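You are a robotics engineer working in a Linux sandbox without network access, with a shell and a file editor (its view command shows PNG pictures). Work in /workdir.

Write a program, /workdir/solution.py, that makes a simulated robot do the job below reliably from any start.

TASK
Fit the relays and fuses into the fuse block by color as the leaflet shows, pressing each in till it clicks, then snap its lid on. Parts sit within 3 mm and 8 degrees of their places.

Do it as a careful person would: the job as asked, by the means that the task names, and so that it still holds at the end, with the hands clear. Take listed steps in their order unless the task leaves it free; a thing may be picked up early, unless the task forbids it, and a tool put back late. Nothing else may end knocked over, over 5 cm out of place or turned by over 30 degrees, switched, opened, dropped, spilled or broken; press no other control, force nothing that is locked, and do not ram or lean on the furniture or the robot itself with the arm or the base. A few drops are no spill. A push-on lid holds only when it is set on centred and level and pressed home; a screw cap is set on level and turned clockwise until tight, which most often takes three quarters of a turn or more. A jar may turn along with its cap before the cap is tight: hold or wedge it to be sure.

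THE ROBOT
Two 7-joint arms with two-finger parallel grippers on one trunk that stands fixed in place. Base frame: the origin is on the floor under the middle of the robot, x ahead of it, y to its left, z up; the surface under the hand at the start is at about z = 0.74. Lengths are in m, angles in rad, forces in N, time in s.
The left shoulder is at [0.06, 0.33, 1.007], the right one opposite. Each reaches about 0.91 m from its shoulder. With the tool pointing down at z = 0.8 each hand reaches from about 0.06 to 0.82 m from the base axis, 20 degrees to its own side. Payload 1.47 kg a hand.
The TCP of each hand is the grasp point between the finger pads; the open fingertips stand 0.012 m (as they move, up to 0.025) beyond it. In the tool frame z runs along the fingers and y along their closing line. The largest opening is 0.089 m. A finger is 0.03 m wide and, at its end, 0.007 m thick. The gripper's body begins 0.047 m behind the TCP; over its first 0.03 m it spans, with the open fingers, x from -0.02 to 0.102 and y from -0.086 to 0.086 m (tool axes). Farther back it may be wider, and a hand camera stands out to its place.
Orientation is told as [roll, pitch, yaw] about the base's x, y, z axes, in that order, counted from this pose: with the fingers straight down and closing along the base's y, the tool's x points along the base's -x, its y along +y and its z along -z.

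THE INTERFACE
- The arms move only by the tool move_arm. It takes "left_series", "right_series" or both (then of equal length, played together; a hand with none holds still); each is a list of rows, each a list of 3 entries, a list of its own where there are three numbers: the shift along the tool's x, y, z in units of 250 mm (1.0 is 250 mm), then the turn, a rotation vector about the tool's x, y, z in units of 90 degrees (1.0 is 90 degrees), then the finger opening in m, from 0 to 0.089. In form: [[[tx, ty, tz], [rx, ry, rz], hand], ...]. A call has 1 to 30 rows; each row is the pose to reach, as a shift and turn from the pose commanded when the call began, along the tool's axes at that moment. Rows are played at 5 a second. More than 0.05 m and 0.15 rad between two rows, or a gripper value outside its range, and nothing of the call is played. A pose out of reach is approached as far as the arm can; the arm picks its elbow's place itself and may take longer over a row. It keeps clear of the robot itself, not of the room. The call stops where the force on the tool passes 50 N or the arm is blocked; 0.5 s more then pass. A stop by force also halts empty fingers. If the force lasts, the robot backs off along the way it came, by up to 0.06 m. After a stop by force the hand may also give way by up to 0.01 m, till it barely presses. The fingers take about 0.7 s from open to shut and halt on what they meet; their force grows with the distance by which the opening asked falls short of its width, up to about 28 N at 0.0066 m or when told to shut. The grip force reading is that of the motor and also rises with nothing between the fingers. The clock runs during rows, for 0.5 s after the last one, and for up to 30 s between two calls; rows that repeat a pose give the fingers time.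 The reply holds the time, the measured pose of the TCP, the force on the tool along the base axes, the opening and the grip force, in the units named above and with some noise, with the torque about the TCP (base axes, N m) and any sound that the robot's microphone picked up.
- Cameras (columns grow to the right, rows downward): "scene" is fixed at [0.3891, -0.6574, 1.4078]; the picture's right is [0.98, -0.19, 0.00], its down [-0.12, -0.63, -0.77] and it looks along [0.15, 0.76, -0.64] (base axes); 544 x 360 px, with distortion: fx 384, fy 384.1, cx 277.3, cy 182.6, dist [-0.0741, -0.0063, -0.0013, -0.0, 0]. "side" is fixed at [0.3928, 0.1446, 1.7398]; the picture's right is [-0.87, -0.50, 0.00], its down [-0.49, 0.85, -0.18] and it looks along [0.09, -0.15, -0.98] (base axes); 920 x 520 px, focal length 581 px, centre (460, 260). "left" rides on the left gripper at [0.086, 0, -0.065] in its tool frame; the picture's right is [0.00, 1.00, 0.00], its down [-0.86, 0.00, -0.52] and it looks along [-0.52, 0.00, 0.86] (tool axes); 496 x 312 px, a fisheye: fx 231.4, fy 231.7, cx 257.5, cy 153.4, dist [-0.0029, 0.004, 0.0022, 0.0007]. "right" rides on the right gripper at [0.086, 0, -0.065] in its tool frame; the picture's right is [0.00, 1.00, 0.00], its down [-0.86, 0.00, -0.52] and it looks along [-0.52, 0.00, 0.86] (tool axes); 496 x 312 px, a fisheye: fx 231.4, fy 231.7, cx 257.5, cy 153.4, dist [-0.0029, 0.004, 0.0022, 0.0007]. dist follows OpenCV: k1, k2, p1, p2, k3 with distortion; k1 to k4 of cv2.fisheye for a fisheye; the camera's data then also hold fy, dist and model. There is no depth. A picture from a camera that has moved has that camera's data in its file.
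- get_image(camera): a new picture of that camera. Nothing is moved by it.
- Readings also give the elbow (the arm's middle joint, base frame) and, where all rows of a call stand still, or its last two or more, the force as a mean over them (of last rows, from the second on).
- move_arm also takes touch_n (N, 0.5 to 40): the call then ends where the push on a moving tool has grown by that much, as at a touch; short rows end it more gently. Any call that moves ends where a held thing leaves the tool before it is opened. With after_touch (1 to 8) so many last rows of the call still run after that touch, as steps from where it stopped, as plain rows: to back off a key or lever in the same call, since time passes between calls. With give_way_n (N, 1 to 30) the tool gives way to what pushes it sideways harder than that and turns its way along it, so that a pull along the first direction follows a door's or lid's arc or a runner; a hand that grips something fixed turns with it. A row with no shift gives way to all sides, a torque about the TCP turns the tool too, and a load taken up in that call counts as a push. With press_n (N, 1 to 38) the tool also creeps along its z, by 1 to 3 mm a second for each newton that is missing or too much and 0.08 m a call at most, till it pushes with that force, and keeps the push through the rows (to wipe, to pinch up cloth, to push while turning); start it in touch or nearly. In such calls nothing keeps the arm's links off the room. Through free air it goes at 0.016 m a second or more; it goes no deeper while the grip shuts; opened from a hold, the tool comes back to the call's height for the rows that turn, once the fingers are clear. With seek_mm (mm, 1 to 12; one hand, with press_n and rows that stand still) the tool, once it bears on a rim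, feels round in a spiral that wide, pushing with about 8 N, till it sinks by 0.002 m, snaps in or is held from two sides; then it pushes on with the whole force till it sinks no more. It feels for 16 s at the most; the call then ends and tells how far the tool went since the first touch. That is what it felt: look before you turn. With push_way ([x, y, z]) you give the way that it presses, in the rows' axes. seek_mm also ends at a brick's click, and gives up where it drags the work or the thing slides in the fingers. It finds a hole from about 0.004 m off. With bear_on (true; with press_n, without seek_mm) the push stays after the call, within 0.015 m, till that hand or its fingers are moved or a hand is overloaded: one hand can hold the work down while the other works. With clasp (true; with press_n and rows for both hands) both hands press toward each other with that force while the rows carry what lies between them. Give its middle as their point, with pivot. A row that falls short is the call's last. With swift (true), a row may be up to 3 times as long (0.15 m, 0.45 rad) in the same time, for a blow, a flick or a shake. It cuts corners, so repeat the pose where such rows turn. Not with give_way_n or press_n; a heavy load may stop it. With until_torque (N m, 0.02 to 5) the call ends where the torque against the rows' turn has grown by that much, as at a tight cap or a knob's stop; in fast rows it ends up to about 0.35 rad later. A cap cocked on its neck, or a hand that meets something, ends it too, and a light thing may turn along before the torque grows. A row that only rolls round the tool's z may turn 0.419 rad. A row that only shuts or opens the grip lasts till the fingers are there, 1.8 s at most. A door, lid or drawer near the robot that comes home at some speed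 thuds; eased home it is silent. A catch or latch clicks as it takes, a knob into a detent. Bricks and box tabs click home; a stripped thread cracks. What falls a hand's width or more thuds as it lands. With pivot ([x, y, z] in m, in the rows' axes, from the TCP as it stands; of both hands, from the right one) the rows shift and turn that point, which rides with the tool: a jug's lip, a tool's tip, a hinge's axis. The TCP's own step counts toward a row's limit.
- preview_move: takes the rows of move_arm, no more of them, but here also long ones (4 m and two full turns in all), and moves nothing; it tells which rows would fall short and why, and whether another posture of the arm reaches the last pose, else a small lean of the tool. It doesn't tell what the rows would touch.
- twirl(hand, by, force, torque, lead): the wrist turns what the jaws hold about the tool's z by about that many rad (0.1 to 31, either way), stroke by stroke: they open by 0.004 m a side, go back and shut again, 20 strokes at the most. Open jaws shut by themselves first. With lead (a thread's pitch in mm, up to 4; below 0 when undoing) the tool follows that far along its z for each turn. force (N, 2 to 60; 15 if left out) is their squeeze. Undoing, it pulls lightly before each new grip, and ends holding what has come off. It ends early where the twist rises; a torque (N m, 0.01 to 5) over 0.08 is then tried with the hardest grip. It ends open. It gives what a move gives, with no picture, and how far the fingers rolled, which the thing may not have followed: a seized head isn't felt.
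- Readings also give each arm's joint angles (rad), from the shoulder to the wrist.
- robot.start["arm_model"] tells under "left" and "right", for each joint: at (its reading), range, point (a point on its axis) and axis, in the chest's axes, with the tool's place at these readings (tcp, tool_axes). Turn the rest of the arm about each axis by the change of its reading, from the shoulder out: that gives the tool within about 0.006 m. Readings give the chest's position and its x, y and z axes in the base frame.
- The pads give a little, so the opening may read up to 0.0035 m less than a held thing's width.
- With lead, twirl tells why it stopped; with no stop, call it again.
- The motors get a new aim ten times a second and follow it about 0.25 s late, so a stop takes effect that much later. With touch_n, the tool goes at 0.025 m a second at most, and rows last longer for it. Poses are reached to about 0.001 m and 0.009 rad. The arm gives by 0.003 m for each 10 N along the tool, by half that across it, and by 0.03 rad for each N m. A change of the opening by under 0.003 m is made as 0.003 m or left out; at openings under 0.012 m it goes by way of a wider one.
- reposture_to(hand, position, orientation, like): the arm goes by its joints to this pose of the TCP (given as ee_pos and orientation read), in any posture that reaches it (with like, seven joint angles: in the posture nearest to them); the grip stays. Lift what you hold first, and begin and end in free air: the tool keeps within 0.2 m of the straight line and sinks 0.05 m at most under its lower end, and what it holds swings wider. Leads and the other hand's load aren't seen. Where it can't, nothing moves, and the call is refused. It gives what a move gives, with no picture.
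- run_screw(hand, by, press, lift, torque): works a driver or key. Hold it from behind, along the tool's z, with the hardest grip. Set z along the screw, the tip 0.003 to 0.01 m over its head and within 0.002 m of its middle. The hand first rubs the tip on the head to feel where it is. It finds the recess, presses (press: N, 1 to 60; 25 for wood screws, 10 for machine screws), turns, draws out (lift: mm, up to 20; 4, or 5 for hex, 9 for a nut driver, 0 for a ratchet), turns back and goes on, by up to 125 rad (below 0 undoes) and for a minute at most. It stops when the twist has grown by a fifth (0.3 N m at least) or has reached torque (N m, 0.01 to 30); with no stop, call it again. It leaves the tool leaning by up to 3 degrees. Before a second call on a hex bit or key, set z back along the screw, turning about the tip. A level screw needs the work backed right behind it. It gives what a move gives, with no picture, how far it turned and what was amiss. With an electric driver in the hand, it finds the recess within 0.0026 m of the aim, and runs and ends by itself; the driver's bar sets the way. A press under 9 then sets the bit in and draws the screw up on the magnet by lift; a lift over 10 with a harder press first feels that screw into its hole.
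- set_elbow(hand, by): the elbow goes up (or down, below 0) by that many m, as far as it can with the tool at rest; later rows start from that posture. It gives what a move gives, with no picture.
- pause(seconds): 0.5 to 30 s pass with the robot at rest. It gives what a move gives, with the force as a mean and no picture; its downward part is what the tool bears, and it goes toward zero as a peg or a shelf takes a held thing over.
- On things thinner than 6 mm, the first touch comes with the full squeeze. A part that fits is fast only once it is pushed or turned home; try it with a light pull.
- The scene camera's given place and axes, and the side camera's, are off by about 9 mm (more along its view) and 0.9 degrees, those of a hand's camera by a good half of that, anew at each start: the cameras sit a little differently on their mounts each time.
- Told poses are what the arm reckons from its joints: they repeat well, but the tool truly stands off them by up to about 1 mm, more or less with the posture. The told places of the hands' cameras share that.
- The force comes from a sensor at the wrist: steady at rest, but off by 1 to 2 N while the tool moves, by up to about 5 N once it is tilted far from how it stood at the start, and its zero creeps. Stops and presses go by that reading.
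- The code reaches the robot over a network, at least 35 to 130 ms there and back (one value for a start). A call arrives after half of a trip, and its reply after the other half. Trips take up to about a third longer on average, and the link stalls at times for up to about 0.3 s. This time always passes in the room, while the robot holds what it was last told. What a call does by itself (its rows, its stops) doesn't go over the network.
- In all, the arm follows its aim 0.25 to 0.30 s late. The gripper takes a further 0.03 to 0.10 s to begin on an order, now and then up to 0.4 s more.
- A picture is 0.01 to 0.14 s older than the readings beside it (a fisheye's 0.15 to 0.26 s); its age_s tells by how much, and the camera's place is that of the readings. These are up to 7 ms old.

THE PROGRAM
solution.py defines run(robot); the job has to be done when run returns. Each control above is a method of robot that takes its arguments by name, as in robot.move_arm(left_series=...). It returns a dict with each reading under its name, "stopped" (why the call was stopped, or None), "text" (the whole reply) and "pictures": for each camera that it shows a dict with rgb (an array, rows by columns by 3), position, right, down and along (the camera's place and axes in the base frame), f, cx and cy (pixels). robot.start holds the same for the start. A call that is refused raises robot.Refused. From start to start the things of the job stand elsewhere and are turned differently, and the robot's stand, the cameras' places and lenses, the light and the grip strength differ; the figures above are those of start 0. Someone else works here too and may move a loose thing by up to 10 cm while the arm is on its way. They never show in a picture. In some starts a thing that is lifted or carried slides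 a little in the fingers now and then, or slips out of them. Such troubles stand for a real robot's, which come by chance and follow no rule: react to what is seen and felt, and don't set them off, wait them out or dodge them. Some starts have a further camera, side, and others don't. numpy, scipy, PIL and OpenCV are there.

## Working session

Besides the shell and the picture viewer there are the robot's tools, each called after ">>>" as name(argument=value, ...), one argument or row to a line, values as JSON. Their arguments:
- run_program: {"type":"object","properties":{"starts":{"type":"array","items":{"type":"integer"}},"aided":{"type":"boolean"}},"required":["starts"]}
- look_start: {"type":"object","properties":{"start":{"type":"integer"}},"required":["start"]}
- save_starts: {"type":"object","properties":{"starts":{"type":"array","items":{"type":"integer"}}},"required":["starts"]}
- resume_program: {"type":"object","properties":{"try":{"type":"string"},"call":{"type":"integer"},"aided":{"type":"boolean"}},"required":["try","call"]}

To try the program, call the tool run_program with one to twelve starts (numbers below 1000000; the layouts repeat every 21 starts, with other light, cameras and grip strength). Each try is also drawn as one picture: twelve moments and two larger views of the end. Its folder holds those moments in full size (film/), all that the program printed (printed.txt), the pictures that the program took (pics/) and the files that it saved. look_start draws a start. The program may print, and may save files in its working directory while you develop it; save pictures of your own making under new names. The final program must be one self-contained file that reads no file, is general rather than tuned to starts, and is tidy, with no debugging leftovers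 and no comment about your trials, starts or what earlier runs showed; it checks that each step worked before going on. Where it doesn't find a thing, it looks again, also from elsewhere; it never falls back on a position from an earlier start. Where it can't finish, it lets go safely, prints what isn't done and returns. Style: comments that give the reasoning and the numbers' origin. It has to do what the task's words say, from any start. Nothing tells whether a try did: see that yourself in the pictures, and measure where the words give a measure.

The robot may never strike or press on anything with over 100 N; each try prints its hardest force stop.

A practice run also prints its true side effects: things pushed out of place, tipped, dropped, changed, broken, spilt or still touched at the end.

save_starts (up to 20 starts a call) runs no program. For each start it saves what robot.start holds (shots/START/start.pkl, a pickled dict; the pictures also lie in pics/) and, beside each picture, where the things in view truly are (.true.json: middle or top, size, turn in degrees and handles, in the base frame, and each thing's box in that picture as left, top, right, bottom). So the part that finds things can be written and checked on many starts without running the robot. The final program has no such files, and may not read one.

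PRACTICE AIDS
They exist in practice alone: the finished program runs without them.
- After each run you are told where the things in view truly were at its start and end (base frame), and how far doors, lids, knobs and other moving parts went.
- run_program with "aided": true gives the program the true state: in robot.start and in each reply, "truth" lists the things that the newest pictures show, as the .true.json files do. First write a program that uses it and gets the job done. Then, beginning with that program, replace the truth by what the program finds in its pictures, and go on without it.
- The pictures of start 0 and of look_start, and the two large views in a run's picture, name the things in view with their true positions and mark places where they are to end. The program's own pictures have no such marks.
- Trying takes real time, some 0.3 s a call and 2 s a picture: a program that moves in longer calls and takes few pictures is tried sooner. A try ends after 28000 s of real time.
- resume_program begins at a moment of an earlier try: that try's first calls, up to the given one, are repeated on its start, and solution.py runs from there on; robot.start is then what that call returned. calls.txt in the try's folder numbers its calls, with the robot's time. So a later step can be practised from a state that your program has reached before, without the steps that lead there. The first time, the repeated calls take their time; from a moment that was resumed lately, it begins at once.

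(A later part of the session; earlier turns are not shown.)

```bash
cd /workdir; cat src/g_search.py
```

```text
# ---------------------------------------------------------------- searching the table

CELL = 4 * MM
# A part's axes when it lies flat, lies on its narrow side, stands on its blades or on its head.
FLAT, ON_EDGE, UPRIGHT, HEAD_DOWN = turn(np.pi / 2 * np.array([EX, EY, 0 * EX, 2 * EX]))


class Part:
    def __init__(self, kind, T, score=1.0, slotted=False):
        self.kind, self.shape, self.pose, self.score, self.slotted = kind, KINDS[kind][0], T, score, slotted

    def at(self, T):
        return Part(self.kind, T)

    @property
    def centre(self):
        return (self.pose @ self.shape.body[0])[:3, 3]

    @property
    def boxes(self):
        return placed(self.pose, self.shape.boxes)

    @property
    def bottom(self):
        return min(corners(b)[:, 2].min() for b in self.boxes)


def clearest(sights, point, count):
    worth = np.array([sight.locate(point[None])[1][0] for sight in sights])
    return [sights[k] for k in np.argsort(-worth)[:count] if worth[k] > 0]


def plan(sights, stuffs, points):
    """For each stuff, its mean likeness at the points over all sights that show them."""
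    total, weight = 0, 0.05
    for sight in sights:
        at, worth = sight.locate(points)
        total = total + worth * np.array([lookup(sight.likeness(stuff), at) for stuff in stuffs])
        weight = weight + worth
    return total / weight


def search_box(sights, stuff, outline, grid):
    """The best place and turn for a large box on the table. Returns (score, pose)."""
    half = outline.body[1]
    seen = plan(sights, [stuff], grid + 2 * half[2] * EZ)[0].astype(np.float32)
    n = int(np.hypot(*half[:2]) / CELL) + 6
    offsets = np.stack(np.meshgrid(*[np.arange(-n, n + 1) * CELL] * 2, indexing="ij"), -1)
    best = (-np.inf, None)
    for angle in np.radians(np.arange(0, 180, 3)):
        outside = (np.abs(offsets @ yawed(angle)[:2, :2]) - half[:2]).max(-1)
        top, around = outside < 0, (outside > 0) & (outside < 4 * CELL)
        match = cv2.filter2D(seen, -1, top / top.sum() - around / around.sum(), borderType=cv2.BORDER_REPLICATE)
        if match.max() > best[0]:
            best = (match.max(), pose(grid[np.unravel_index(match.argmax(), match.shape)], yawed(angle)))
    return refine_box(clearest(sights, best[1][:3, 3] + 2 * half[2] * EZ, 8), stuff, outline, best[1])


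def refine_box(sights, stuff, outline, T):
    if not sights:
        return 0.0, T
    for blur, spread in ((2.5, 4 * MM), (1.0, 1 * MM)):
        score, T = outline.refine(sights, stuff, T, np.eye(3), [spread, spread, 0, 0, 0, 8 * spread], blur)
    return score, T


def search_leaflet(sights, grid):
    """It stands somewhere behind the block and faces the robot. Returns (score, pose)."""
    feet = grid[len(grid) // 2::5, ::5].reshape(-1, 3)
    sights = sorted(sights, key=lambda sight: -sight.pose[0, 2] - sight.pose[0, 3])[:8]
    poses = pose(feet, LEAFLET_LEAN)
    scores = np.concatenate([LEAFLET_OUTLINE.score(sights, "paper", some, 5.0) for some in np.array_split(poses, 8)])
    T = poses[scores.argmax()]
    for blur, spread in ((5.0, 10 * MM), (2.5, 3 * MM)):
        score, T = LEAFLET_OUTLINE.refine(sights, "paper", T, np.eye(3), [spread, spread, 0, 0, 0, 3 * spread], blur)
    return score, T


def resting(shape, point, supports):
    """The poses in which a part may rest about a point, and how unusual each is."""
    stances = [(FLAT, shape.size[1] / 2, 0), (ON_EDGE, shape.size[0] / 2, 0.05),
               (UPRIGHT, shape.size[2] / 2 + BLADE, 0.08), (HEAD_DOWN, shape.size[2] / 2, 0.08)]
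    spots = np.array([(x, y, 0) for x in (-6, -2, 2, 6) for y in (-6, -2, 2, 6)]) * MM
    poses, odd = [], []
    for k, b in enumerate(grown([b for b, _ in supports], np.array([6, 6, 0]) * MM)):
        drop = first_hit(point + EZ, -EZ[None], [b])[0][0]
        for R, rise, rare in stances if np.isfinite(drop) else ():
            for angle in np.radians(np.arange(0, 180 if R[2, 2] ** 2 > 0.5 else 360, 15)):
                poses.append(pose(point + spots + (1 - drop + rise) * EZ, yawed(angle) @ R) @ inv(shape.body[0]))
                odd += [rare + (0.05 if k else 0)] * len(spots)
    return np.reshape(poses, (-1, 4, 4)), np.array(odd)


def in_slot(sights, kind, strip, near=None):
    """The best fit for a part that stands across a strip with its blades in a slot.

    This is a narrow guess, and a pale part earns little by its colour on the white strip:
    its score is raised by 0.35, which puts an empty strip at about 0.2.
    """
    (B, half), outline = strip, OUTLINES[KINDS[kind][0]]
    poses = B @ pose(np.arange(-0.125, 0.126, 0.002)[:, None] * EX + half[2] * EZ, yawed(np.pi / 2))
    if near is not None:
        poses = poses[np.linalg.norm(poses[:, :2, 3] - near[:2], axis=1) < 0.02]
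    if not len(poses):
        return Part(kind, B, -1.0)
    worth = np.array([sight.locate(poses[:, :3, 3] + 0.03 * EZ)[1] for sight in sights])
    worth *= worth > 0.2
    scores = sum(w * outline.evidence(sight, kind, poses, 1.0) for sight, w in zip(sights, worth) if w.any())
    scores = (scores - 0.1) / (worth.sum(0) + 0.1)
    T = poses[scores.argmax()]
    T = outline.refine(clearest(sights, T[:3, 3] + 0.03 * EZ, 6) or sights, kind, T, np.eye(3),
                       [0.5 * MM, 0.5 * MM, 0, 0, 0, 0.02], 1.0, rounds=4)[1]
    return Part(kind, T, scores.max() + 0.35, slotted=True)


def fit_part(sights, kind, point, supports):
    """The part of this kind that best explains the sights near the point."""
    shape = KINDS[kind][0]
    outline, best = OUTLINES[shape], Part(kind, pose(point), -1.0)
    poses, odd = resting(shape, point, supports)
    if not len(poses):
        return best
    scores = outline.score(sights[:4], kind, poses, 2.5) - odd
    for _ in range(4):
        k = scores.argmax()
        score, T = outline.refine(sights, kind, poses[k], np.eye(3), [2 * MM, 2 * MM, 0, 0, 0, 0.1], 1.0, rounds=5)
        if score - odd[k] > best.score:
            best = Part(kind, T, score - odd[k])
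        alike = np.linalg.norm(poses[:, :3, :3] - poses[k, :3, :3], axis=1).max(1) < 0.6
        scores[alike & (np.abs(poses[:, 2, 3] - poses[k, 2, 3]) < 1 * MM)] = -np.inf
    slots = [in_slot(sights, kind, b, point) for b, stuff in supports if stuff == "paper"]
    return max([leaning(sights, best, [b for b, _ in sights[0].known[1:]])] + slots, key=lambda part: part.score)


def leaning(sights, part, props):
    """A part may lean on one of the props: all six freedoms, if that is clearly better."""
    outline, middle, axes = OUTLINES[part.shape], part.shape.body[0], np.eye(3)
    level, T = outline.refine(sights, part.kind, part.pose, axes, [0.5 * MM, 0.5 * MM, 0, 0, 0, 0.03], 1.0)
    flat, tries = Part(part.kind, T, min(level, part.score + 0.02)), []
    if part.score < 0.25 or gaps(part.boxes, props).min() > 4 * MM:
        return flat
    for lean in (0 * EX, 0.35 * EZ, -0.35 * EZ, 0.25 * EX, -0.25 * EX):
        start = Part(part.kind, T @ middle @ pose(R=turn(lean)) @ inv(middle), 0)
        tries.append(outline.refine(sights, part.kind, moved(start.pose, (part.bottom - start.bottom) * EZ),
                                    axes, np.repeat([2 * MM, 0.1], 3), 1.5, rounds=5))
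    score, free = outline.refine(sights, part.kind, max(tries, key=lambda t: t[0])[1], axes,
                                 np.repeat([0.8 * MM, 0.05], 3), 1.0)
    free = Part(part.kind, free, score - 0.03)
    propped = abs(free.pose[2, :3]).max() < np.cos(0.15) and gaps(free.boxes, props).min() < 2 * MM
    return free if propped and free.score > level and free.bottom > part.bottom - 8 * MM else flat


def true_kind(sights, part):
    """Of the kinds of this shape, the one that fits its lit upper face best. In the shade orange
    passes for brown, and grey for black."""
    kinds, outline = [kind for kind in KINDS if KINDS[kind][0] is part.shape], OUTLINES[part.shape]
    upper = (outline.extra == 0) & (unit(outline.areas) @ part.pose[2, :3] > 0.6)
    fits = np.zeros(len(kinds))
    for sight in sights:
        at, worth = sight.locate(apply(part.pose, outline.points[upper]))
        fits += [lookup(np.log(colour_density(kind, 0.02)[sight.cell] + 1e-6), at) @ (worth > 0) for kind in kinds]
    part.fits = dict(zip(kinds, fits / len(sights) / upper.sum()))
    return kinds[fits.argmax()]


def search_parts(sights, kinds, grid, allowed, supports):
    """Candidates for each kind, from the strips and the peaks of its colour at five heights, best first."""
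    heights, names, found = np.array([6, 15, 26, 38, 55]) * MM, sorted(set(kinds)), []
    for kind, layer in zip(names, plan(sights, names, grid + heights[:, None, None, None] * EZ)):
        found += [in_slot(sights, kind, b) for b, stuff in supports if stuff == "paper"]
        layer = gaussian_filter(layer, (0, 1.3, 1.3)) - 0.5 * np.maximum(gaussian_filter(layer, (0, 6, 6)), 0)
        best = np.where(allowed, layer.max(0), -1)
        for _ in range(4 + 2 * kinds.count(kind)):
            i, j = np.unravel_index(best.argmax(), best.shape)
            point = grid[i, j] + heights[layer[:, i, j].argmax()] * EZ
            near = clearest(sights, point + 0.01 * EZ, 6)
            if best[i, j] < 0 or not near or (kinds.count(kind) == 1 and any(
                    part.kind == kind and part.score > 0.9 for part in found)):
                break
            part = fit_part(near, kind, point, supports)
            if true_kind(near, part) == kind:
                found.append(part)
            best[np.linalg.norm(grid - grid[i, j], axis=-1) < 0.022] = -1
        for sight in sights:
            sight.forget(kind)
    return sorted(found, key=lambda part: -part.score)


def bare_wood(sights, grid):
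    """Where the table top shows: in a good share of the sights, since tall things hide it in some."""
    share, weight = 0, 0.02
    for sight in sights:
        at, worth = sight.locate(grid)
        share, weight = share + worth * (lookup(sight.map("wood", 1.0), at) > -0.35), weight + worth
        sight.forget("wood")
    return share / weight > 0.3


def footprint(boxes, grid):
    mask = np.zeros(grid.shape[:2], np.uint8)
    axes = np.stack([grid[1, 0] - grid[0, 0], grid[0, 1] - grid[0, 0]]) / CELL ** 2
    for b in boxes:
        cells = np.round((corners(b) - grid[0, 0]) @ axes[::-1].T).astype(np.int32)
        cv2.fillConvexPoly(mask, cv2.convexHull(cells), 1)
    return mask > 0


def table_top(bare):
    """The largest stretch of wood with all that stands on it; the next table begins after a gap."""
    _, labels, stats, _ = cv2.connectedComponentsWithStats(cv2.erode(bare.astype(np.uint8), np.ones((5, 5))))
    wood = cv2.dilate((labels == 1 + stats[1:, cv2.CC_STAT_AREA].argmax()).astype(np.uint8), np.ones((5, 5)))
    return cv2.fillConvexPoly(wood, cv2.convexHull(cv2.findNonZero(wood)), 1) > 0


def upright_box(points, margin, half_height):
    (x, y), size, angle = cv2.minAreaRect(points[:, :2].astype(np.float32))
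    return pose([x, y, points[0, 2]], yawed(np.radians(angle))), np.r_[np.array(size) / 2 + margin, half_height]


def blobs(mask, grid):
    """Boxes round the patches of a mask. Small things nearby are taken to be up to 45 mm tall."""
    count, labels = cv2.connectedComponents(cv2.morphologyEx(mask.astype(np.uint8), cv2.MORPH_OPEN, np.ones((2, 2))))
    boxes = [upright_box(grid[labels == k], CELL, 0.045) for k in range(1, count) if (labels == k).sum() >= 8]
    return [b for b in boxes if b[1].max() < 0.075]


class Table:
    """Where everything stands, as last seen."""

    def __init__(self, block):
        self.block, self.lid, self.leaflet = block, None, None
        self.strips, self.parts, self.seated, self.clutter = [], [], [], []
        self.grid = apply(block, np.stack(np.meshgrid(
            np.arange(-0.38, 0.42, CELL), np.arange(-0.55, 0.55, CELL), -BLOCK_HEIGHT, indexing="ij"), -1)[:, :, 0])
        self.top = self.bare = np.ones(self.grid.shape[:2], bool)
        self.board = placed(block, [box((-900, 900), (-900, 900), (-60, -30))])[0]

    @property
    def height(self):
        return self.block[2, 3] - BLOCK_HEIGHT

    def supports(self, but=None):
        """What a part can rest on, the table first: pairs of box and stuff."""
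        dark = placed(self.block, BLOCK_BOXES[:3])
        if self.lid is not None and but != "lid":
            dark += placed(self.lid, LID_BOXES)
        return ([(self.board, "wood")] + [(b, "dark") for b in dark]
                + [(placed(T, [STRIP_BOX])[0], "paper") for T in self.strips])

    def cards(self):
        """The leaflet, and the corners to either side of it, where the next workplaces keep theirs."""
        if self.leaflet is None:
            return []
        front = (inv(self.block) @ self.leaflet)[0, 3] / MM - 15
        return placed(self.leaflet, [LEAFLET_STAND]) + placed(
            self.block, [box((front, 700), (s * 395, s * 800), (-30, 240)) for s in (-1, 1)])

    def seated_parts(self):
        return [Part(socket[0], self.block @ seat(socket)) for socket in self.seated]

    def known(self, but=None):
        return (self.supports(but) + [(b, "print") for b in self.cards()]
                + [(part.boxes[0], part.kind) for part in self.parts + self.seated_parts() if part is not but])

    def obstacles(self, but=None):
        """Everything on the table that a hand must keep off."""
        return (placed(self.block, BLOCK_BOXES[3:]) + [b for b, _ in self.supports(but)[1:]] + self.cards() + self.clutter
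                + [part.boxes[0] for part in self.seated_parts()]
                + [b for part in self.parts if part is not but for b in part.boxes])

    def sights(self, views, but=None):
        known = self.known(but)
        return [Sight(view, known) for view in views]

    def missing(self):
        """The kinds of the parts that are neither seated nor known to lie somewhere."""
        kinds = [socket[0] for socket in SOCKETS if socket not in self.seated]
        for part in self.parts:
            kinds.remove(part.kind)
        return kinds

    def find_lid(self, views):
        self.lid = None
        score, T = search_box(self.sights(views), "dark", LID_OUTLINE, self.grid)
        self.lid = T if score > 0.3 else None

    def find_parts(self, views):
        """Where two kinds claim one spot (brown and orange, grey and white), the better fit has it."""
        if not self.missing():
            return
        allowed = self.top & ~footprint(self.cards(), self.grid)
        for part in search_parts(self.sights(views), self.missing(), self.grid, allowed, self.supports()):
            if part.kind in self.missing() and self.credible(part):
                self.add(part)

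    def credible(self, part, but=None):
        """Parts that are there score from 0.5 up; other things and shadows stay under 0.4."""
        return part.score > 0.42 and gaps(part.boxes[:1], [b for b, _ in self.known(but)]).min() > -4 * MM

    def add(self, part):
        self.parts.append(part)
        self.clutter = [b for b in self.clutter if np.linalg.norm(b[0][:2, 3] - part.centre[:2]) > 0.02]

    def confirm(self, part, views):
        """Whether the part still lies where it was seen; if so its pose is brought up to date."""
        sights = clearest(self.sights(views, part), part.centre + 0.012 * EZ, 3)
        if not sights:
            return True
        spread = np.array([1.5 * MM, 1.5 * MM, 0, 0, 0, 0.05])
        score, T = OUTLINES[part.shape].refine(sights, part.kind, part.pose, np.eye(3), spread, 1.0,
                                               lambda steps: 0.01 * ((steps / (spread + 1e-9)) ** 2).sum(1))
        print("   confirm", part.kind, "%.2f" % part.score, "%.2f" % score, np.round((T - part.pose)[:2, 3] * 1e3, 1))
        if score + 0.35 * part.slotted < 0.55 * part.score:
            return False
        part.pose = T
        return True

    def confirm_lid(self, views):
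        sights = clearest(self.sights(views, "lid"), apply(self.lid, LID_HANDLE[0][None, :3, 3])[0] + 0.01 * EZ, 4)
        score, T = refine_box(sights, "dark", LID_OUTLINE, self.lid)
        print("   confirm lid %.2f" % score, np.round((T - self.lid)[:2, 3] * 1e3, 1))
        if score < 0.25 or apart(T, self.lid)[0] > 6 * MM:
            return False
        self.lid = T
        return True

    def update(self, views):
        """Forgets what the views show to be gone, and searches them for all that is missing."""
        if self.lid is None or (self.shown(views, self.lid[:3, 3] + 0.06 * EZ) and not self.confirm_lid(views)):
            self.find_lid(views)
        self.parts = [part for part in self.parts
                      if not self.shown(views, part.centre + 0.02 * EZ) or self.confirm(part, views)]
        self.find_parts(views)

    def shown(self, views, point):
        """Whether the point lies near, and well within, one of the views."""
        return any(np.linalg.norm(ray) < 0.3 and unit(ray)[2] > 0.85
                   for ray in (apply(inv(view.pose), point[None])[0] for view in views))

    def map(self, views):
        self.find_lid(views)
        score, T = search_leaflet(self.sights(views), self.grid)
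        self.leaflet = T if score > 0.07 else None
        for _ in range(2):
            score, T = search_box(self.sights(views), "paper", STRIP_OUTLINE, self.grid)
            if score > 0.4:
                self.strips.append(T)
        self.bare = bare_wood(self.sights(views), self.grid)
        self.top = table_top(self.bare)
        self.board = upright_box(self.grid[self.top] - 0.02 * EZ, 0, 0.02)
        self.find_parts(views)
        explained = placed(self.block, BLOCK_BOXES) + [b for b, _ in self.known()[1:]] + [
            placed(part.pose, [part.shape.hull])[0] for part in self.parts]
        inland = cv2.erode(self.top.astype(np.uint8), np.ones((7, 7))) > 0
        self.clutter = blobs(inland & ~self.bare & ~footprint(grown(explained, 0.02), self.grid), self.grid)
```

```bash
cd /workdir; cat src/i_grasps.py src/j_handling.py src/k_job.py
```

```text
# ---------------------------------------------------------------- choosing a grasp

def clearance(poses, boxes, obstacles):
    """The least gap between boxes that ride with each pose and the obstacles, up to 30 mm."""
    room = np.full(len(poses), 0.03)
    for b in placed(poses, boxes) if len(poses) else ():
        points = corners(b).reshape(-1, 3)
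        swept = (pose((points.min(0) + points.max(0)) / 2), np.ptp(points, axis=0) / 2)
        near = [o for o, gap in zip(obstacles, gaps([swept], obstacles)[0]) if gap < 0.03]
        if near:
            room = np.minimum(room, gaps([b], near).min((1, 2)))
    return room


def lowest(poses, boxes):
    return np.min([corners(b)[..., 2].min(-1) for b in placed(poses, boxes)], 0)


def under_pads(holds, points, width, margin=0.0):
    seen = apply(inv(holds), points)
    return (np.abs(seen[..., 0]) < 15 * MM - margin) & (seen[..., 2] < fingertip(width) - margin)


class Grasps:
    """The grasps that close along one axis of a thing, from above and at one tilt about that axis.

    holds: tool poses in the thing's frame, for all offsets along the fingers' width and all depths;
    area: what the pads cover of its body, in square mm; room: the least gap on the way in, to the
    thing itself or to an obstacle, with the jaws open by play on either side.
    """

    def __init__(self, thing, axis, tilt, camera, floor, obstacles):
        (B, half), body = thing.shape.hull if axis == 2 else thing.shape.body, thing.shape.body
        self.axis, self.tilt, self.width = axis, tilt, 2 * half[axis]
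        up = thing.pose[2, :3] * (np.arange(3) != axis)
        y = camera * np.eye(3)[axis]
        z = turn(tilt * y) @ (-np.sign(up) * (np.arange(3) == np.abs(up).argmax()))
        R = np.stack([np.cross(y, z), y, z], 1)
        start = -(np.abs(z) @ half) - fingertip(self.width)
        holds = pose(B[:3, 3], R) @ pose([(u, 0, start + depth) for u in np.arange(-24, 24.1, 1.5) * MM
                                          for depth in np.r_[5:10, 11:26:2] * MM])
        spots = np.stack(np.meshgrid(*[np.linspace(-0.97, 0.97, 30)] * 2), -1).reshape(-1, 2)
        face = np.insert(spots, axis, 0, axis=1) * body[1] + body[0][:3, 3]
        area = under_pads(holds, face, self.width).mean(1) * 4 * body[1].prod() / body[1][axis] / MM ** 2
        if axis == 2:       # end to end, one pad bears on the blades alone
            area *= under_pads(holds, np.array([T[:3, 3] for T, _ in thing.shape.blades]), self.width, 2 * MM).mean(1)
        sound = (area > 35) & (lowest(thing.pose @ holds, finger_boxes(self.width)) > floor + 1.5 * MM)
        self.holds, self.area = holds[sound], area[sound]
        self.room, self.play = np.full(sound.sum(), -1.0), np.zeros(sound.sum())
        for play in np.array([7, 5, 3.5, 2.5, 1.5]) * MM:
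            room = np.minimum(clearance(thing.pose @ self.holds, hand_boxes(self.width + 2 * play), obstacles), play)
            self.room, self.play = np.maximum(room, self.room), np.where(room > self.room, play, self.play)

    @classmethod
    def all(cls, thing, floor, obstacles, axes=(0, 1, 2)):
        return [cls(thing, axis, tilt, camera, floor, obstacles)
                for axis in axes if abs(thing.pose[2, axis]) < 0.5
                for tilt in np.radians([0, 15, -15, 30, -30, 45, -45]) for camera in (1, -1)]

    def worth(self):
        """Room counts most, up to the 4 mm that cover the errors of eye and arm."""
        return (np.minimum(self.room / MM, 4) + 0.1 * self.room / MM + np.sqrt(self.area) / 10
                - 1.5 * abs(self.tilt) - 0.7 * (self.axis == 2) - 100 * (self.room < 0.5 * MM))

    def leaves_head(self, shape):
        """For a hand-over: square on, camera over the blades, and 13.5 mm of the head left free."""
        covered = self.holds[:, 2, 3] + 15 * MM
        return (self.holds[:, 2, 0] < -0.99) & (covered < shape.size[2] - 13.5 * MM) & (self.area > 45)

    def on_head(self, shape):
        """For pushing home: along the part, well centred, and with the tips clear of the collar."""
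        tips = apply(self.holds, np.array([[x, 0, fingertip(self.width)] for x in (-15 * MM, 0, 15 * MM)]))
        return ((self.holds[:, 2, 2] < -0.95) & (np.abs(tips[:, 1, :2]).max(1) < 2 * MM)
                & (tips[..., 2].min(1) > 9.5 * MM) & (tips[:, 1, 2] < shape.size[2] - 8 * MM))


class Plan:
    """One grasp by one hand, and what it is for: to 'fit', to 'pass' on or to 'move' the thing."""

    def __init__(self, thing, grasps, k, hand, use, worth):
        self.thing, self.hand, self.use, self.worth = thing, hand, use, worth
        self.hold, self.width, self.room = grasps.holds[k], grasps.width, grasps.room[k]
        self.opening = min(OPEN, grasps.width + 2 * grasps.play[k])

    @property
    def tool(self):
        return self.thing.pose @ self.hold


def backed(T, height):
    """The tool drawn back along its axis till the fingertips are clear of all that stands at this height."""
    rise = height + HEADROOM + 0.01 - lowest(T, finger_boxes(0.03))
    return T @ pose(np.multiply.outer(rise / T[..., 2, 2], EZ))


def reaches(hand, T, height):
    return in_reach(hand, T, 0.008) & in_reach(hand, backed(T, height), 0.008)


def shunned(hand, poses, failures):
    """What failed before is put back behind other ways of taking the thing."""
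    return sum(2.0 * ((np.linalg.norm(poses[:, :3, 3] - T[:3, 3], axis=1) < 0.012)
                      & (np.abs(poses[:, :3, :3] - T[:3, :3]).max((1, 2)) < 0.2))
               for tried, T in failures if tried == hand)


def plan_part(table, part, home, failures):
    """The best grasp of a part that is to go to the pose home, or, with none, just out of the way."""
    plans, shape, standing = [], part.shape, abs(part.pose[2, 2]) > 0.7
    for grasps in Grasps.all(part, table.height, table.obstacles(part)):
        tools = part.pose @ grasps.holds
        for hand in HANDS if len(tools) else ():
            worth = (grasps.worth() - 100 * ~reaches(hand, tools, table.height) - shunned(hand, tools, failures)
                     - 2 * stretch(hand, tools))
            # A standing part that can't go straight in is laid down, which takes a tilted grasp.
            uses = {"move": worth + 3 * abs(grasps.tilt) * standing - 1.5 * standing}
            if home is not None and standing:
                fits = [reaches(hand, home @ pose(R=yawed(a)) @ grasps.holds, table.height) for a in (0, np.pi)]
                uses["fit"] = worth + 3 - 100 * ~(grasps.on_head(shape) & (fits[0] | fits[1]))
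            elif home is not None and reaches(OTHER[hand], home @ pose(0.04 * EZ, DOWN), table.height):
                uses["pass"] = worth + 2.7 - 100 * ~grasps.leaves_head(shape)
            plans += [Plan(part, grasps, value.argmax(), hand, use, value.max()) for use, value in uses.items()]
    return max((plan for plan in plans if plan.worth > -50), key=lambda plan: plan.worth, default=None)


# ---------------------------------------------------------------- handling a part

TOUCH = 4.0     # N: above the 1 to 2 N by which the sensor is off while the tool moves


class Lost(Trouble):
    """The thing is no longer where it was thought to be."""

    def __init__(self, why, point):
        super().__init__(why)
        self.point = point


class Handler(Scene):
    """Takes parts up, passes them from hand to hand and puts them down."""

    def __init__(self, robot):
        super().__init__(robot)
        self.held = {hand: None for hand in HANDS}      # a Part with its pose in the tool's frame
        self.failures = []

    def hold(self, hand, part):
        self.held[hand], self.arms.load[hand] = part, [] if part is None else part.boxes

    def width(self, hand):
        part = self.held[hand]
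        return 2 * np.abs(part.pose[1, :3]) @ part.shape.hull[1]

    def check_grip(self, hand):
        """The pads give, so the opening reads up to 3.5 mm less than the width of what they hold."""
        if not -4 * MM < self.arms.gap(hand) - self.width(hand) < 2.5 * MM:
            raise Lost(f"the {hand} hand has no proper hold", self.arms.tool(hand)[:3, 3])

    def carry(self, hand, T):
        try:
            self.go(hand, T)
        finally:
            self.check_grip(hand)

    def feel_to(self, hand, T):
        """Goes straight to T but stops at a touch. Returns how far short of it that was."""
        if not self.arms.straight(hand, T, touch_n=TOUCH):
            self.arms.settle(hand, T)
        return apart(self.arms.tool(hand), T)[0]

    def rise(self, hand):
        """Straight up till hand and load are above all else."""
        T = self.arms.tool(hand)
        gain = self.height + HEADROOM + 0.01 - lowest(T, self.arms.boxes(hand))
        if gain > 2 * MM:
            self.arms.straight(hand, moved(T, gain * EZ))

    def let_go(self, hand, play):
        """Opens a little and draws the fingers back along their length."""
        self.arms.jaws(hand, max(self.arms.gap(hand), self.width(hand)) + 2 * play)
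        self.hold(hand, None)
        self.arms.straight(hand, backed(self.arms.tool(hand), self.height))

    def hover(self, plan):
        self.park(OTHER[plan.hand])
        self.arms.opening[plan.hand] = plan.opening
        self.go(plan.hand, backed(plan.tool, self.height))
        self.arms.settle(plan.hand, backed(plan.tool, self.height))
        return self.picture(plan.hand)

    def take(self, plan):
        hand = plan.hand
        self.failures.append((hand, plan.tool))
        self.arms.straight(hand, backed(plan.tool, self.height))
        short = self.feel_to(hand, plan.tool)
        print("   take", hand, plan.use, "short %.1f" % (short * 1e3), self.arms.force(hand))
        if short > 2.5 * MM:
            raise Lost("the fingers met something on their way down", plan.thing.centre)
        if short > 0.6 * MM:
            self.arms.nudge(hand, -1 * MM * plan.tool[:3, 2])
        T = inv(self.arms.tool(hand)) @ plan.thing.pose
        self.arms.jaws(hand, 0)
        print("   gap %.1f of %.1f" % (self.arms.gap(hand) * 1e3, plan.width * 1e3), self.arms.force(hand))
        self.hold(hand, squared(plan.thing.at(T)))
        self.check_grip(hand)
        self.rise(hand)
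        self.check_grip(hand)
        self.failures.pop()

    def pick(self, plan):
        """Takes a part, after a last look at it and its neighbours: someone may have moved them."""
        part, views = plan.thing, [self.hover(plan)]
        if not self.table.confirm(part, views):
            self.table.parts.remove(part)
            raise Lost("it is not where it was", part.centre)
        for other in list(self.table.parts):
            if other is not part and np.linalg.norm(other.centre - part.centre) < 0.06 and self.table.shown(
                    views, other.centre) and not self.table.confirm(other, views):
                self.table.parts.remove(other)
        self.table.parts.remove(part)
        self.take(plan)

    def measure(self, hand, views):
        """Refits the held part to views taken as the hands now stand. Between the pads it can only
        shift and turn in their plane. Returns how far its blades' end has moved."""
        part, tool = self.held[hand], self.arms.tool(hand)
        known = self.table.known("lid" if part.kind == "lid" else None)
        for h in HANDS:
            boxes = placed(self.arms.tool(h), hand_boxes(self.arms.gap(h)))
            known += [(b, "dark") for b in boxes[:6]] + [(b, "room") for b in boxes[6:9]]
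        sights, spread = [Sight(view, known) for view in views], np.array([2.5 * MM, 0.7 * MM, 2.5 * MM, 0, 0.12, 0])
        T = tool @ part.pose
        for blur, size in ((2.0, 1.0), (1.0, 0.3)):
            score, T = OUTLINES[part.shape].refine(
                sights, part.kind, T, tool[:3, :3], size * spread, blur,
                lambda steps: 0.008 * ((steps / (spread + 1e-9)) ** 2).sum(1))
        seen = squared(part.at(inv(tool) @ T))
        tips = -BLADE * EZ[None]
        change = np.linalg.norm(apply(seen.pose, tips) - apply(part.pose, tips))
        print("   measure", hand, len(views), "%.2f" % score, np.round((inv(tool) @ T - part.pose)[:3, 3] * 1e3, 1),
              "%.1f deg" % np.degrees(apart(seen.pose, part.pose)[1]))
        self.robot.note("measure", hand=hand, kind=part.kind, before=tool @ part.pose, after=T, n=len(views),
                        errors={h: self.eyes[h].error for h in HANDS})
        if score > 0.2:
            self.hold(hand, seen)
        return change

    def meeting(self, taker):
        """Where the taker holds a part at a hand-over: in front of the block, with both hands leaning
        45 degrees towards each other and 15 degrees back, which keeps the wrists off their stops."""
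        R = turn(0.26 * EY) @ pointing(np.pi, -SIDE[taker] * np.pi / 4 * EX)
        return pose([self.block[0, 3] - 0.18, 0.015 * SIDE[taker], self.height + 0.145], R)

    def head_hold(self, giver):
        """The taker's pose in the part's frame: crosswise to the giver's fingers, and as deep on
        the head as leaves 2.5 mm between the hands. None if less than 8 mm of the head is free."""
        part = self.held[giver]
        y = SIDE[giver] * np.round(part.pose[2, :3]) * (1, 1, 0)
        if abs(y).sum() != 1:
            return None
        width = np.abs(y) @ part.shape.size
        giving = placed(inv(part.pose), hand_boxes(self.width(giver) + 4 * MM))
        for depth in np.arange(14, 7.9, -0.5) * MM:
            hold = pose((part.shape.size[2] - depth + fingertip(width)) * EZ, np.stack([np.cross(y, -EZ), y, -EZ], 1))
            if min(clearance(hold[None], hand_boxes(width + play), giving)[0] for play in (0, 14 * MM)) > 2.5 * MM:
                return hold
        return None

    def pass_on(self, giver):
        """Hands the part over, so that the other hand has it by the head. False if it is held badly for that."""
        taker, arms = OTHER[giver], self.arms
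        hold = self.head_hold(giver)
        if hold is None:
            return False
        self.carry(giver, self.meeting(taker) @ inv(self.held[giver].pose @ hold))
        own = self.picture(giver)
        width = np.abs(hold[:3, 1]) @ self.held[giver].shape.size
        arms.opening[taker] = width + 14 * MM
        self.go(taker, self.meeting(taker) @ pose(-0.06 * EZ))
        self.measure(giver, [own, self.picture(taker)])
        self.check_grip(giver)
        hold = self.head_hold(giver)
        if hold is None:
            return False
        part = self.held[giver].at(arms.tool(giver) @ self.held[giver].pose)
        arms.straight(taker, part.pose @ hold @ pose(-0.04 * EZ))
        short = self.feel_to(taker, part.pose @ hold)
        print("   taker short %.1f" % (short * 1e3), "depth %.1f" % (1e3 * (part.shape.size[2] + fingertip(width) - hold[2, 3])), arms.force(taker))
        if short > 2 * MM:
            arms.straight(taker, arms.tool(taker) @ pose(-0.06 * EZ))
            return False
        T = inv(arms.tool(taker)) @ part.pose
        arms.jaws(taker, 0)
        print("   gap %.1f of %.1f" % (arms.gap(taker) * 1e3, width * 1e3), arms.force(taker), arms.force(giver))
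        self.hold(taker, squared(part.at(T)))
        self.check_grip(taker)
        arms.jaws(giver, self.width(giver) + 10 * MM)
        self.hold(giver, None)
        arms.straight(giver, arms.tool(giver) @ pose(-0.07 * EZ))
        self.check_grip(taker)
        self.measure(taker, [self.picture(giver), self.picture(taker)])
        return True

    def laid(self, hand):
        """The tool's axes with which the held part lies flat, or so nearly that it falls flat,
        turning the tool about its closing line as little as will do."""
        part = self.held[hand]
        options = []
        for angle in np.radians(np.arange(-60, 61, 1.0)):
            R = pointing(0) @ turn(angle * EY)
            up = np.abs((R @ part.pose[:3, :3])[2])
            body, fingers = lowest(pose(R=R), part.boxes), lowest(pose(R=R), self.arms.boxes(hand)[:11])
            off_flat = np.arccos(min(1, max(up[1], up[0] - 0.02 * (part.shape is not BIG_RELAY))))
            options.append((off_flat + 0.1 * abs(angle) + 100 * max(0, body + 0.5 * MM - fingers), angle))
        return pointing(0) @ turn(min(options)[1] * EY)

    def free_spots(self):
        """Points on bare table that both hands reach with ease, the roomiest first."""
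        table = self.table
        taken = ~table.top | footprint(table.obstacles(), table.grid)
        room = cv2.distanceTransform(np.pad(~taken, 1).astype(np.uint8), cv2.DIST_L2, 5)[1:-1, 1:-1] * CELL
        points, room = table.grid[::5, ::5].reshape(-1, 3), room[::5, ::5].ravel()
        worth = np.minimum(room, 0.075) - 0.1 * np.linalg.norm(points[:, :2] - (0.4, 0), axis=1)
        for hand in HANDS:
            worth -= ~in_reach(hand, pose(points + 0.03 * EZ, DOWN), 0.05) | (points[:, 0] < 0.3)
        return points[np.argsort(-worth)[:8]]

    def put_down(self, hand):
        """Lays the held part on a free spot and finds out how it came to rest."""
        part, R, now = self.held[hand], self.laid(hand), self.arms.posture(hand)
        self.park(OTHER[hand])
        for spot in self.free_spots():
            tools = pose(spot, yawed(np.radians(np.arange(0, 360, 15))) @ R)
            tools[:, :3, 3] += spot - apply(tools, part.centre[None])[:, 0]
            tools[:, 2, 3] += self.height - lowest(tools, part.boxes)
            q = posture(hand, tools)
            cost = np.abs(q[:, 6] - now[6]) + np.abs(q[:, 6] - np.pi) + 3 * np.linalg.norm(q[:, 3:6] - now[3:6], axis=1)
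            good = reaches(hand, tools, self.height) & (
                clearance(tools, hand_boxes(self.width(hand) + 14 * MM), self.table.obstacles()) > 0.01)
            if good.any():
                break
        else:
            raise Trouble("there is no room to put it down")
        T = tools[np.where(good, cost, np.inf).argmin()]
        self.carry(hand, moved(T, (HEADROOM + 0.012) * EZ))
        self.arms.rest(hand)
        zero = self.arms.force(hand)
        self.arms.straight(hand, moved(T, 0.018 * EZ))
        self.arms.straight(hand, moved(T, -4 * MM * EZ), step=2 * MM, touch_n=3.0)
        self.arms.rest(hand)
        print("   down %.1f" % (1e3 * (self.arms.tool(hand)[2, 3] - T[2, 3])), self.arms.force(hand) - zero)
        self.arms.relax(hand, zero)
        point = (self.arms.tool(hand) @ part.pose @ part.shape.body[0])[:3, 3]
        self.let_go(hand, 7 * MM)
        seen = fit_part(self.table.sights([self.picture(hand)]), part.kind, point, self.table.supports()[:1])
        print("   laid %.2f" % seen.score, np.round((seen.centre - point) * 1e3, 1))
        if not self.table.credible(seen):
            raise Lost("it did not stay where it was put", point)
        self.table.add(seen)


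def squared(part):
    """A held part as the pads force it to be: centred between them, with a face flat on each."""
    R = part.pose[:3, :3]
    normal = R[:, np.abs(R[1]).argmax()]
    normal = normal * np.sign(normal[1])
    middle = part.shape.hull[0]
    centre = (part.pose @ middle)[:3, 3] * (1, 0, 1)
    return part.at(pose(centre, turn(np.cross(normal, EY)) @ R) @ inv(middle))


# ---------------------------------------------------------------- the job

class Job(Handler):
    def aim(self, hand, socket, lift):
        """The tool's pose that has the held part so high over its seat, the nearer way round."""
        tools = self.block @ seat(socket) @ pose(lift * EZ, yawed(np.array([0, np.pi]))) @ inv(self.held[hand].pose)
        cost = np.abs(posture(hand, tools)[:, 6] - np.pi) + 10 * ~in_reach(hand, tools, 0.004)
        return tools[cost.argmin()]

    def press(self, hand, home, limit=42.0):
        """Pushes down in small steps till it clicks, giving way to what pushes the hand sideways."""
        arms = self.arms
        arms.rest(hand)
        zero, clicks = arms.force(hand), arms.clicks
        arms.straight(hand, home, step=2 * MM, touch_n=3.0)
        arms.rest(hand)
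        for _ in range(40):
            push = arms.force(hand) - zero
            print("      press", np.round((arms.tool(hand) - home)[:3, 3] * 1e3, 1), np.round(push, 1), arms.clicks - clicks)
            if arms.clicks > clicks or push[2] > limit or arms.tool(hand)[2, 3] < home[2, 3] - 0.012:
                break
            if arms.nudge(hand, np.r_[0.15 * MM * push[:2], -1.5 * MM]):
                break
        left = arms.tool(hand)[2, 3] - home[2, 3]
        arms.relax(hand, zero)
        return arms.clicks > clicks, left

    def insert(self, hand, socket):
        self.park(OTHER[hand])
        self.carry(hand, self.aim(hand, socket, 0.065))
        view = self.picture(hand)
        block, count, misfit = fit_block([view], self.block, seated=self.table.seated)
        print("   block", count, "%.2f" % misfit, np.round((block - self.block)[:3, 3] * 1e3, 1))
        self.measure(hand, [view])
        self.arms.straight(hand, self.aim(hand, socket, BLADE + 5 * MM), touch_n=TOUCH)
        self.arms.settle(hand, self.aim(hand, socket, BLADE + 5 * MM))
        clicked, left = self.press(hand, self.aim(hand, socket, 0))
        if not clicked:
            self.rise(hand)
            raise Trouble("it did not click")
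        self.let_go(hand, 3.5 * MM)
        self.table.seated.append(socket)
        self.picture(hand)

    def fit(self, socket):
        kind, home = socket[0], self.block @ seat(socket)
        for _ in range(4):
            if not any(part.kind == kind for part in self.table.parts):
                self.search(lambda: any(part.kind == kind for part in self.table.parts))
            plans = [plan_part(self.table, part, home, self.failures) for part in self.table.parts if part.kind == kind]
            plan = max(filter(None, plans), key=lambda plan: plan.worth, default=None)
            if plan is None:
                raise Trouble("no way to take it")
            print(kind, plan.use, plan.hand, "room %.1f" % (plan.room * 1e3), "t", self.arms.reading["t"])
            self.pick(plan)
            if plan.use == "fit":
                return self.insert(plan.hand, socket)
            if plan.use == "pass" and self.pass_on(plan.hand):
                return self.insert(OTHER[plan.hand], socket)
            self.put_down(plan.hand)
        raise Trouble("it could not be taken by its head")

    def recover(self, trouble):
        for hand in HANDS:
            if self.held[hand] is not None and isinstance(trouble, Lost):
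                self.let_go(hand, 3 * MM)
            self.rise(hand)
        for hand in HANDS:
            if self.held[hand] is not None:
                self.put_down(hand)
        if isinstance(trouble, Lost):
            self.search(lambda: not self.table.missing(), trouble.point)


def run(robot):
    job = Job(robot)
    job.survey()
    print("missing", job.table.missing(), "t", job.arms.reading["t"])
    for socket in SOCKETS:
        for _ in range(2):
            try:
                job.fit(socket)
                break
            except Trouble as trouble:
                print("TROUBLE", socket, trouble)
                try:
                    job.recover(trouble)
                except Trouble as trouble:
                    print("TROUBLE in recovery", trouble)
    print("seated", len(job.table.seated), job.arms.reading["t"])
```

```bash
cd /workdir; cat dev/lib.py dev/data.py dev/v_measure.py dev/t_search.py dev/t_close.py; ls runs runs/016_start0 runs/016_start0/film; ls shots | head -30
```

```text
import sys,glob,time,pickle,json,os
sys.path.insert(0,'/workdir/dev')
from cam import load,truth
from montage import mont
for _f in sorted(glob.glob('/workdir/src/[a-y]_*.py')):
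    exec(compile(open(_f).read(),_f,'exec'),globals())
np.set_printoptions(precision=4,suppress=True,linewidth=160)
def toolof(st,h): return pose(st[h+'_ee_pos'],Rotation.from_euler('xyz',st[h+'_orientation']).as_matrix()@DOWN)
def bgr(x): return np.clip(x[...,::-1],0,255).astype(np.uint8).copy()
def getlog(run):
    d=sorted(glob.glob(f'/workdir/runs/{run}*'))[-1] if '/' not in run else run
    L=pickle.load(open(d+'/log.pkl','rb'))
    for n,k,r in L:
        if isinstance(r,dict):
            for p in r.get('pictures',{}).values(): p['rgb']=cv2.imdecode(p['rgb'],1)
    return L
def tail(L,a,b=None):
    for i,(n,k,r) in list(enumerate(L))[a:b]:
        if n=='move_arm' and isinstance(r,dict):
            h='left' if 'left_series' in k else 'right'
            print(i,h[0],len(k[h+'_series']),{x:y for x,y in k.items() if 'series' not in x} or '',r['t'],r[h+'_ee_pos'],np.round(np.degrees(r[h+'_orientation'])).astype(int),'F',r[h+'_wrist_force'],'g',r[h+'_finger_gap'],'j',np.round(r[h+'_joint angles'],1),r['stopped'] or '',[l[:200] for l in r['text'].splitlines() if not l.startswith(('t:','left_','right_','chest','left joints','right joints'))] or '')
        else: print(i,n,str(k)[:100],r if isinstance(r,str) else '')
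from lib import *
class Data:
    def __init__(s,d):
        L=getlog(d); st=L[0][2]; s.name=d.split('start')[-1]
        s.eyes={h:Eye(st['pictures'][h],toolof(st,h)) for h in HANDS}
        s.calib=[];s.survey=[];s.close=[];s.blocks={};cur=None;last=st
        for n,k,r in L[1:]:
            if n=='note':
                if k['tag']=='calibrate': cur=s.calib
                if k['tag']=='overlook': cur=s.survey; s.blocks[k['hand']]=k['block']; s.eyes[k['hand']].error=k['error']
                if k['tag']=='close': cur=[]; s.close.append((k['hand'],k['thing'],cur))
            elif n=='get_image' and cur is not None:
                h=k['camera']; v=View(s.eyes[h],r['pictures'][h],last[h+'_finger_gap']); v.truth=r.get('truth',[]); v.hand=h; cur.append(v)
            elif isinstance(r,dict) and 't' in r: last=r
        s.block=s.blocks['right']
        s.things={}
        for v in s.calib+s.survey:
            for t in v.truth: s.things[t['name'],tuple(t['centre'])]=t
        s.things=list(s.things.values())
RUNS=sorted(glob.glob('/workdir/runs/01[45]_start*'),key=lambda d:int(d.split('start')[-1]))
def ispart(t): return t['name'].endswith(('fuse','relay'))
def truepose(t):
    sh=KINDS[t['name'].split()[0]][0]; a=np.radians(t['yaw'])
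    if t['tilt']<45: R=yawed(a+np.pi/2)
    else:
        tl=np.radians(t['tilt']); z=np.array([-np.cos(a)*np.sin(tl),-np.sin(a)*np.sin(tl),np.cos(tl)]); x=np.array([-np.sin(a),np.cos(a),0]); R=np.stack([x,np.cross(z,x),z],1)
    c=np.array(t['centre'],float)
    if t['tilt']==90 and t['foot_top_z'][1]-0.74<sh.size[1]+.001: c[2]=0.74+sh.size[1]/2
    return pose(c,R)@pose(-sh.hull[0][:3,3])
def truelid(t): return pose([*t['centre'][:2],0.74],yawed(np.radians(t['yaw']+90)))
def truestrips(B): return [B@pose([0.053,s*0.205,-0.03]) for s in(1,-1)]
def statics(D,lid=True):
    K=[(b,'wood') for b in placed(D.block,[box((-350,600),(-700,330),(-60,-30))])]+[(b,'dark') for b in placed(D.block,BLOCK_BOXES[:3])]
    if lid:
        K+=[(b,'paper') for S in truestrips(D.block) for b in placed(S,[STRIP_BOX])]
        for t in D.things:
            if t['name']=='fuse block lid': l=t
            if 'leaflet' in t['name']: K+=[(b,'paper') for b in placed(pose([*t['centre'][:2],.74],yawed(np.radians(t['yaw']+90)))@pose(-.0965*EX,LEAFLET_LEAN),[LEAFLET_FACE])]
        K+=[(b,'dark') for b in placed(truelid(l),LID_BOXES)]
    return K
def overlay(v,items,scale=2,centre=None,r=48):
    im=cv2.resize(bgr(v.rgb),None,fx=scale,fy=scale,interpolation=cv2.INTER_CUBIC)
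    for boxes,col in items:
        for b in boxes:
            c=corners(b)
            for i in range(8):
                for k in(1,2,4):
                    if not i&k:
                        u=(v.project(np.linspace(c[i],c[i|k],8))+.5)*scale-.5
                        cv2.polylines(im,[np.round(u*16).astype(np.int32)],False,col,1,cv2.LINE_AA,4)
    if centre is not None:
        u=np.clip(((v.project(centre))*scale).astype(int),0,[im.shape[1],im.shape[0]]); R=int(r*scale)
        im=cv2.copyMakeBorder(im,R,R,R,R,0)[u[1]:u[1]+2*R,u[0]:u[0]+2*R]
    return im
def loadtable(D):
    T=Table(D.block); T.log=[]
    _,T.lid,T.leaflet,T.strips,P,T.clutter,T.top,T.bare=pickle.load(open(f'/tmp/table{D.name}.pkl','rb'))
    T.found=[Part(*p) for p in P]
    T.board=upright_box(T.grid[T.top]-0.02*EZ,0,0.02); return T
def data(s): return Data([d for d in RUNS if d.endswith('start%d'%s)][0])
import sys; sys.path.insert(0,'/workdir/dev')
from data import *
def measures(run):
    L=getlog(run); st=L[0][2]; eyes={h:Eye(st['pictures'][h],toolof(st,h)) for h in HANDS}; views=[]; last=st; out=[]
    for n,k,r in L[1:]:
        if n=='get_image':
            h=k['camera']; v=View(eyes[h],r['pictures'][h],last[h+'_finger_gap']); v.truth=r.get('truth',[]); v.hand=h; views.append(v)
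        elif n=='note' and k['tag']=='measure':
            for h in HANDS: eyes[h].error=k['errors'][h]
            out.append((k,views[-k['n']:],last))
        elif isinstance(r,dict) and 't' in r: last=r
    return out
if __name__=='__main__':
    ims=[];lab=[]; M=measures(sys.argv[1])
    print({h:(e*1e3).round(1) for h,e in M[0][0]['errors'].items()})
    for k,vs,last in [M[int(i)] for i in sys.argv[2:]]:
        sh=KINDS[k['kind']][0]; c=(k['before']@sh.hull[0])[:3,3]; tool=toolof(last,k['hand'])
        tr=[t for v in vs for t in v.truth if t['name'].startswith(k['kind']) and np.linalg.norm(t['centre']-c)<.03]
        if tr: print(k['kind'],k['hand'],k['n'],'before-true',((c-tr[0]['centre'])@tool[:3,:3]*1e3).round(1),'after-true',(((k['after']@sh.hull[0])[:3,3]-tr[0]['centre'])@tool[:3,:3]*1e3).round(1),tr[0]['tilt'])
        for v in vs:
            ims.append(overlay(v,[(placed(k['before'],sh.boxes),(0,255,0)),(placed(k['after'],sh.boxes),(255,0,255))],2,c,64)); lab.append('%s in %s by %s'%(k['kind'],k['hand'],v.hand))
    mont(ims,5,'/workdir/view/b.png',labels=lab)
import sys; sys.path.insert(0,'/workdir/dev')
from data import *
from multiprocessing import Pool
cv2.setNumThreads(1)
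def err(part,TP):
    c=[t for t in TP if t['name'].split()[0]==part.kind]
    t=min(c,key=lambda t:np.linalg.norm(t['centre']-part.centre)); T=truepose(t)
    e=np.linalg.norm((T@part.shape.body[0])[:3,3]-part.centre)*1e3
    a=min(apart(T@pose(R=yawed(k*np.pi)),part.pose)[1] for k in(0,1))
    return e,np.degrees(a)
def job(d):
    D=Data(d); t0=time.time(); T=Table(D.block); T.log=[]
    T.map(D.calib+D.survey); TP=[t for t in D.things if ispart(t)]
    out='%s t=%.0f missing %s minscore %.2f'%(D.name,time.time()-t0,T.missing(),min(p.score for p in T.parts))
    E=[err(p,TP) for p in T.parts]
    out+=' med %.1f %.1f '%tuple(np.median(E,0))
    out+=' '.join('%s(%.2f %.1f %.0f)'%(p.kind,p.score,*e) for p,e in zip(T.parts,E) if e[0]>13 or p.score<.6)
    out+=' | false: '+' '.join('%s %.2f %s'%(p.kind,p.score,np.round((p.centre-D.block[:3,3])*100).astype(int)) for p in T.log if p not in T.parts and p.score>.3 and min(np.linalg.norm(t['centre']-p.centre) for t in TP)>.02)
    print(out,flush=True)
    im=cv2.cvtColor((T.bare*128+T.top*127).astype(np.uint8),8); im[footprint(T.clutter,T.grid)]//=np.uint8([3,3,1])
    pickle.dump((T.block,T.lid,T.leaflet,T.strips,[(p.kind,p.pose,p.score) for p in T.parts],T.clutter,T.top,T.bare),open(f'/tmp/table{D.name}.pkl','wb'))
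    return im[::-1,::-1].copy()
if __name__=='__main__':
    R=[d for d in RUNS if len(sys.argv)<2 or d.split('start')[-1] in sys.argv[1:]]
    mont(Pool(2).map(job,R,1),5,'/workdir/view/a.png',labels=[d.split('start')[-1] for d in R])
import sys; sys.path.insert(0,'/workdir/dev')
from data import *
from multiprocessing import Pool
cv2.setNumThreads(1)
def job(d):
    D=Data(d); T=loadtable(D); T.parts=T.found; res=[]; ims=[]
    for h,t,vs in D.close:
        k=t['name'].split()[0]
        now=[x for x in vs[-1].truth if x['name']==t['name'] and np.linalg.norm(np.array(x['centre'])-t['centre'])<.003]
        if not now: continue
        c=np.array(t['centre']); old=[p for p in T.parts if p.kind==k and np.linalg.norm(p.centre-c)<.02]
        S=T.sights(vs,old[0] if old else None); t0=time.time()
        f=fit_part(S,k,old[0].centre if old else c,T.supports()); true_kind(S,f)
        hull=(f.pose@f.shape.hull[0])[:3,3]
        m=sorted(((v-f.fits[k],n) for n,v in f.fits.items() if n!=k))[-1]
        tilt=np.degrees(np.arccos(min(1,np.abs(f.pose[2,:3]).max()))); axis='xyz'[np.abs(f.pose[2,:3]).argmax()]
        res.append((D.name,k,f.score,(hull-c)*1e3,tilt,axis,m,apart(f.pose,old[0].pose) if old else None,time.time()-t0,t['tilt'],t['foot_top_z']))
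        if not old or np.linalg.norm(hull-c)>.003 or (D.name=='8' and k=='grey'): ims+=[overlay(v,[(f.boxes,(255,0,255))],2.5,c,44) for v in vs]
    return res,ims
if __name__=='__main__':
    R=Pool(2).map(job,RUNS,1); res=sum([r[0] for r in R],[]); ims=sum([r[1] for r in R],[])
    print(len(res),'time',np.mean([r[8] for r in res]))
    for k in KINDS:
        q=[r for r in res if r[1]==k]; e=np.array([r[3] for r in q])
        print(k,'score min %.2f med %.2f'%(min(r[2] for r in q),np.median([r[2] for r in q])),'err rms',np.sqrt((e**2).mean(0)).round(1),'worst margin %.1f %s'%max(r[6] for r in q))
    for r in res:
        if np.linalg.norm(r[3])>2.5 or r[4]>2 or r[5]=='x' or r[2]<.55 or r[6][0]>-1: print(r[0],r[1],'%.2f'%r[2],r[3].round(1),'tilt %.0f'%r[4],r[5],'%.1f %s'%r[6],r[9],r[10])
    if ims: mont(ims,6,'/workdir/view/b.png',scale=.8)
runs:
003_start0
004_start0
005_start0
006_start0
007_start0
008_start0
009_start0
010_start0
011_start14
011_start7
012_start7
013_start0
014_start1
014_start14
014_start7
015_start13
015_start16
015_start17
015_start18
015_start19
015_start2
015_start20
015_start4
015_start5
015_start6
015_start8
015_start9
016_start0
016_start3

runs/016_start0:
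calls.txt
film
film.png
log.pkl
pics
printed.txt
solution.py

runs/016_start0/film:
00_0s.png
01_37s.png
02_79s.png
03_105s.png
04_192s.png
05_267s.png
06_372s.png
07_513s.png
08_707s.png
09_826s.png
10_966s.png
11_1127s.png
0
1
10
11
12
13
14
15
16
17
18
19
2
20
21
22
23
24
25
26
27
28
29
3
30
31
32
33
34
35
```

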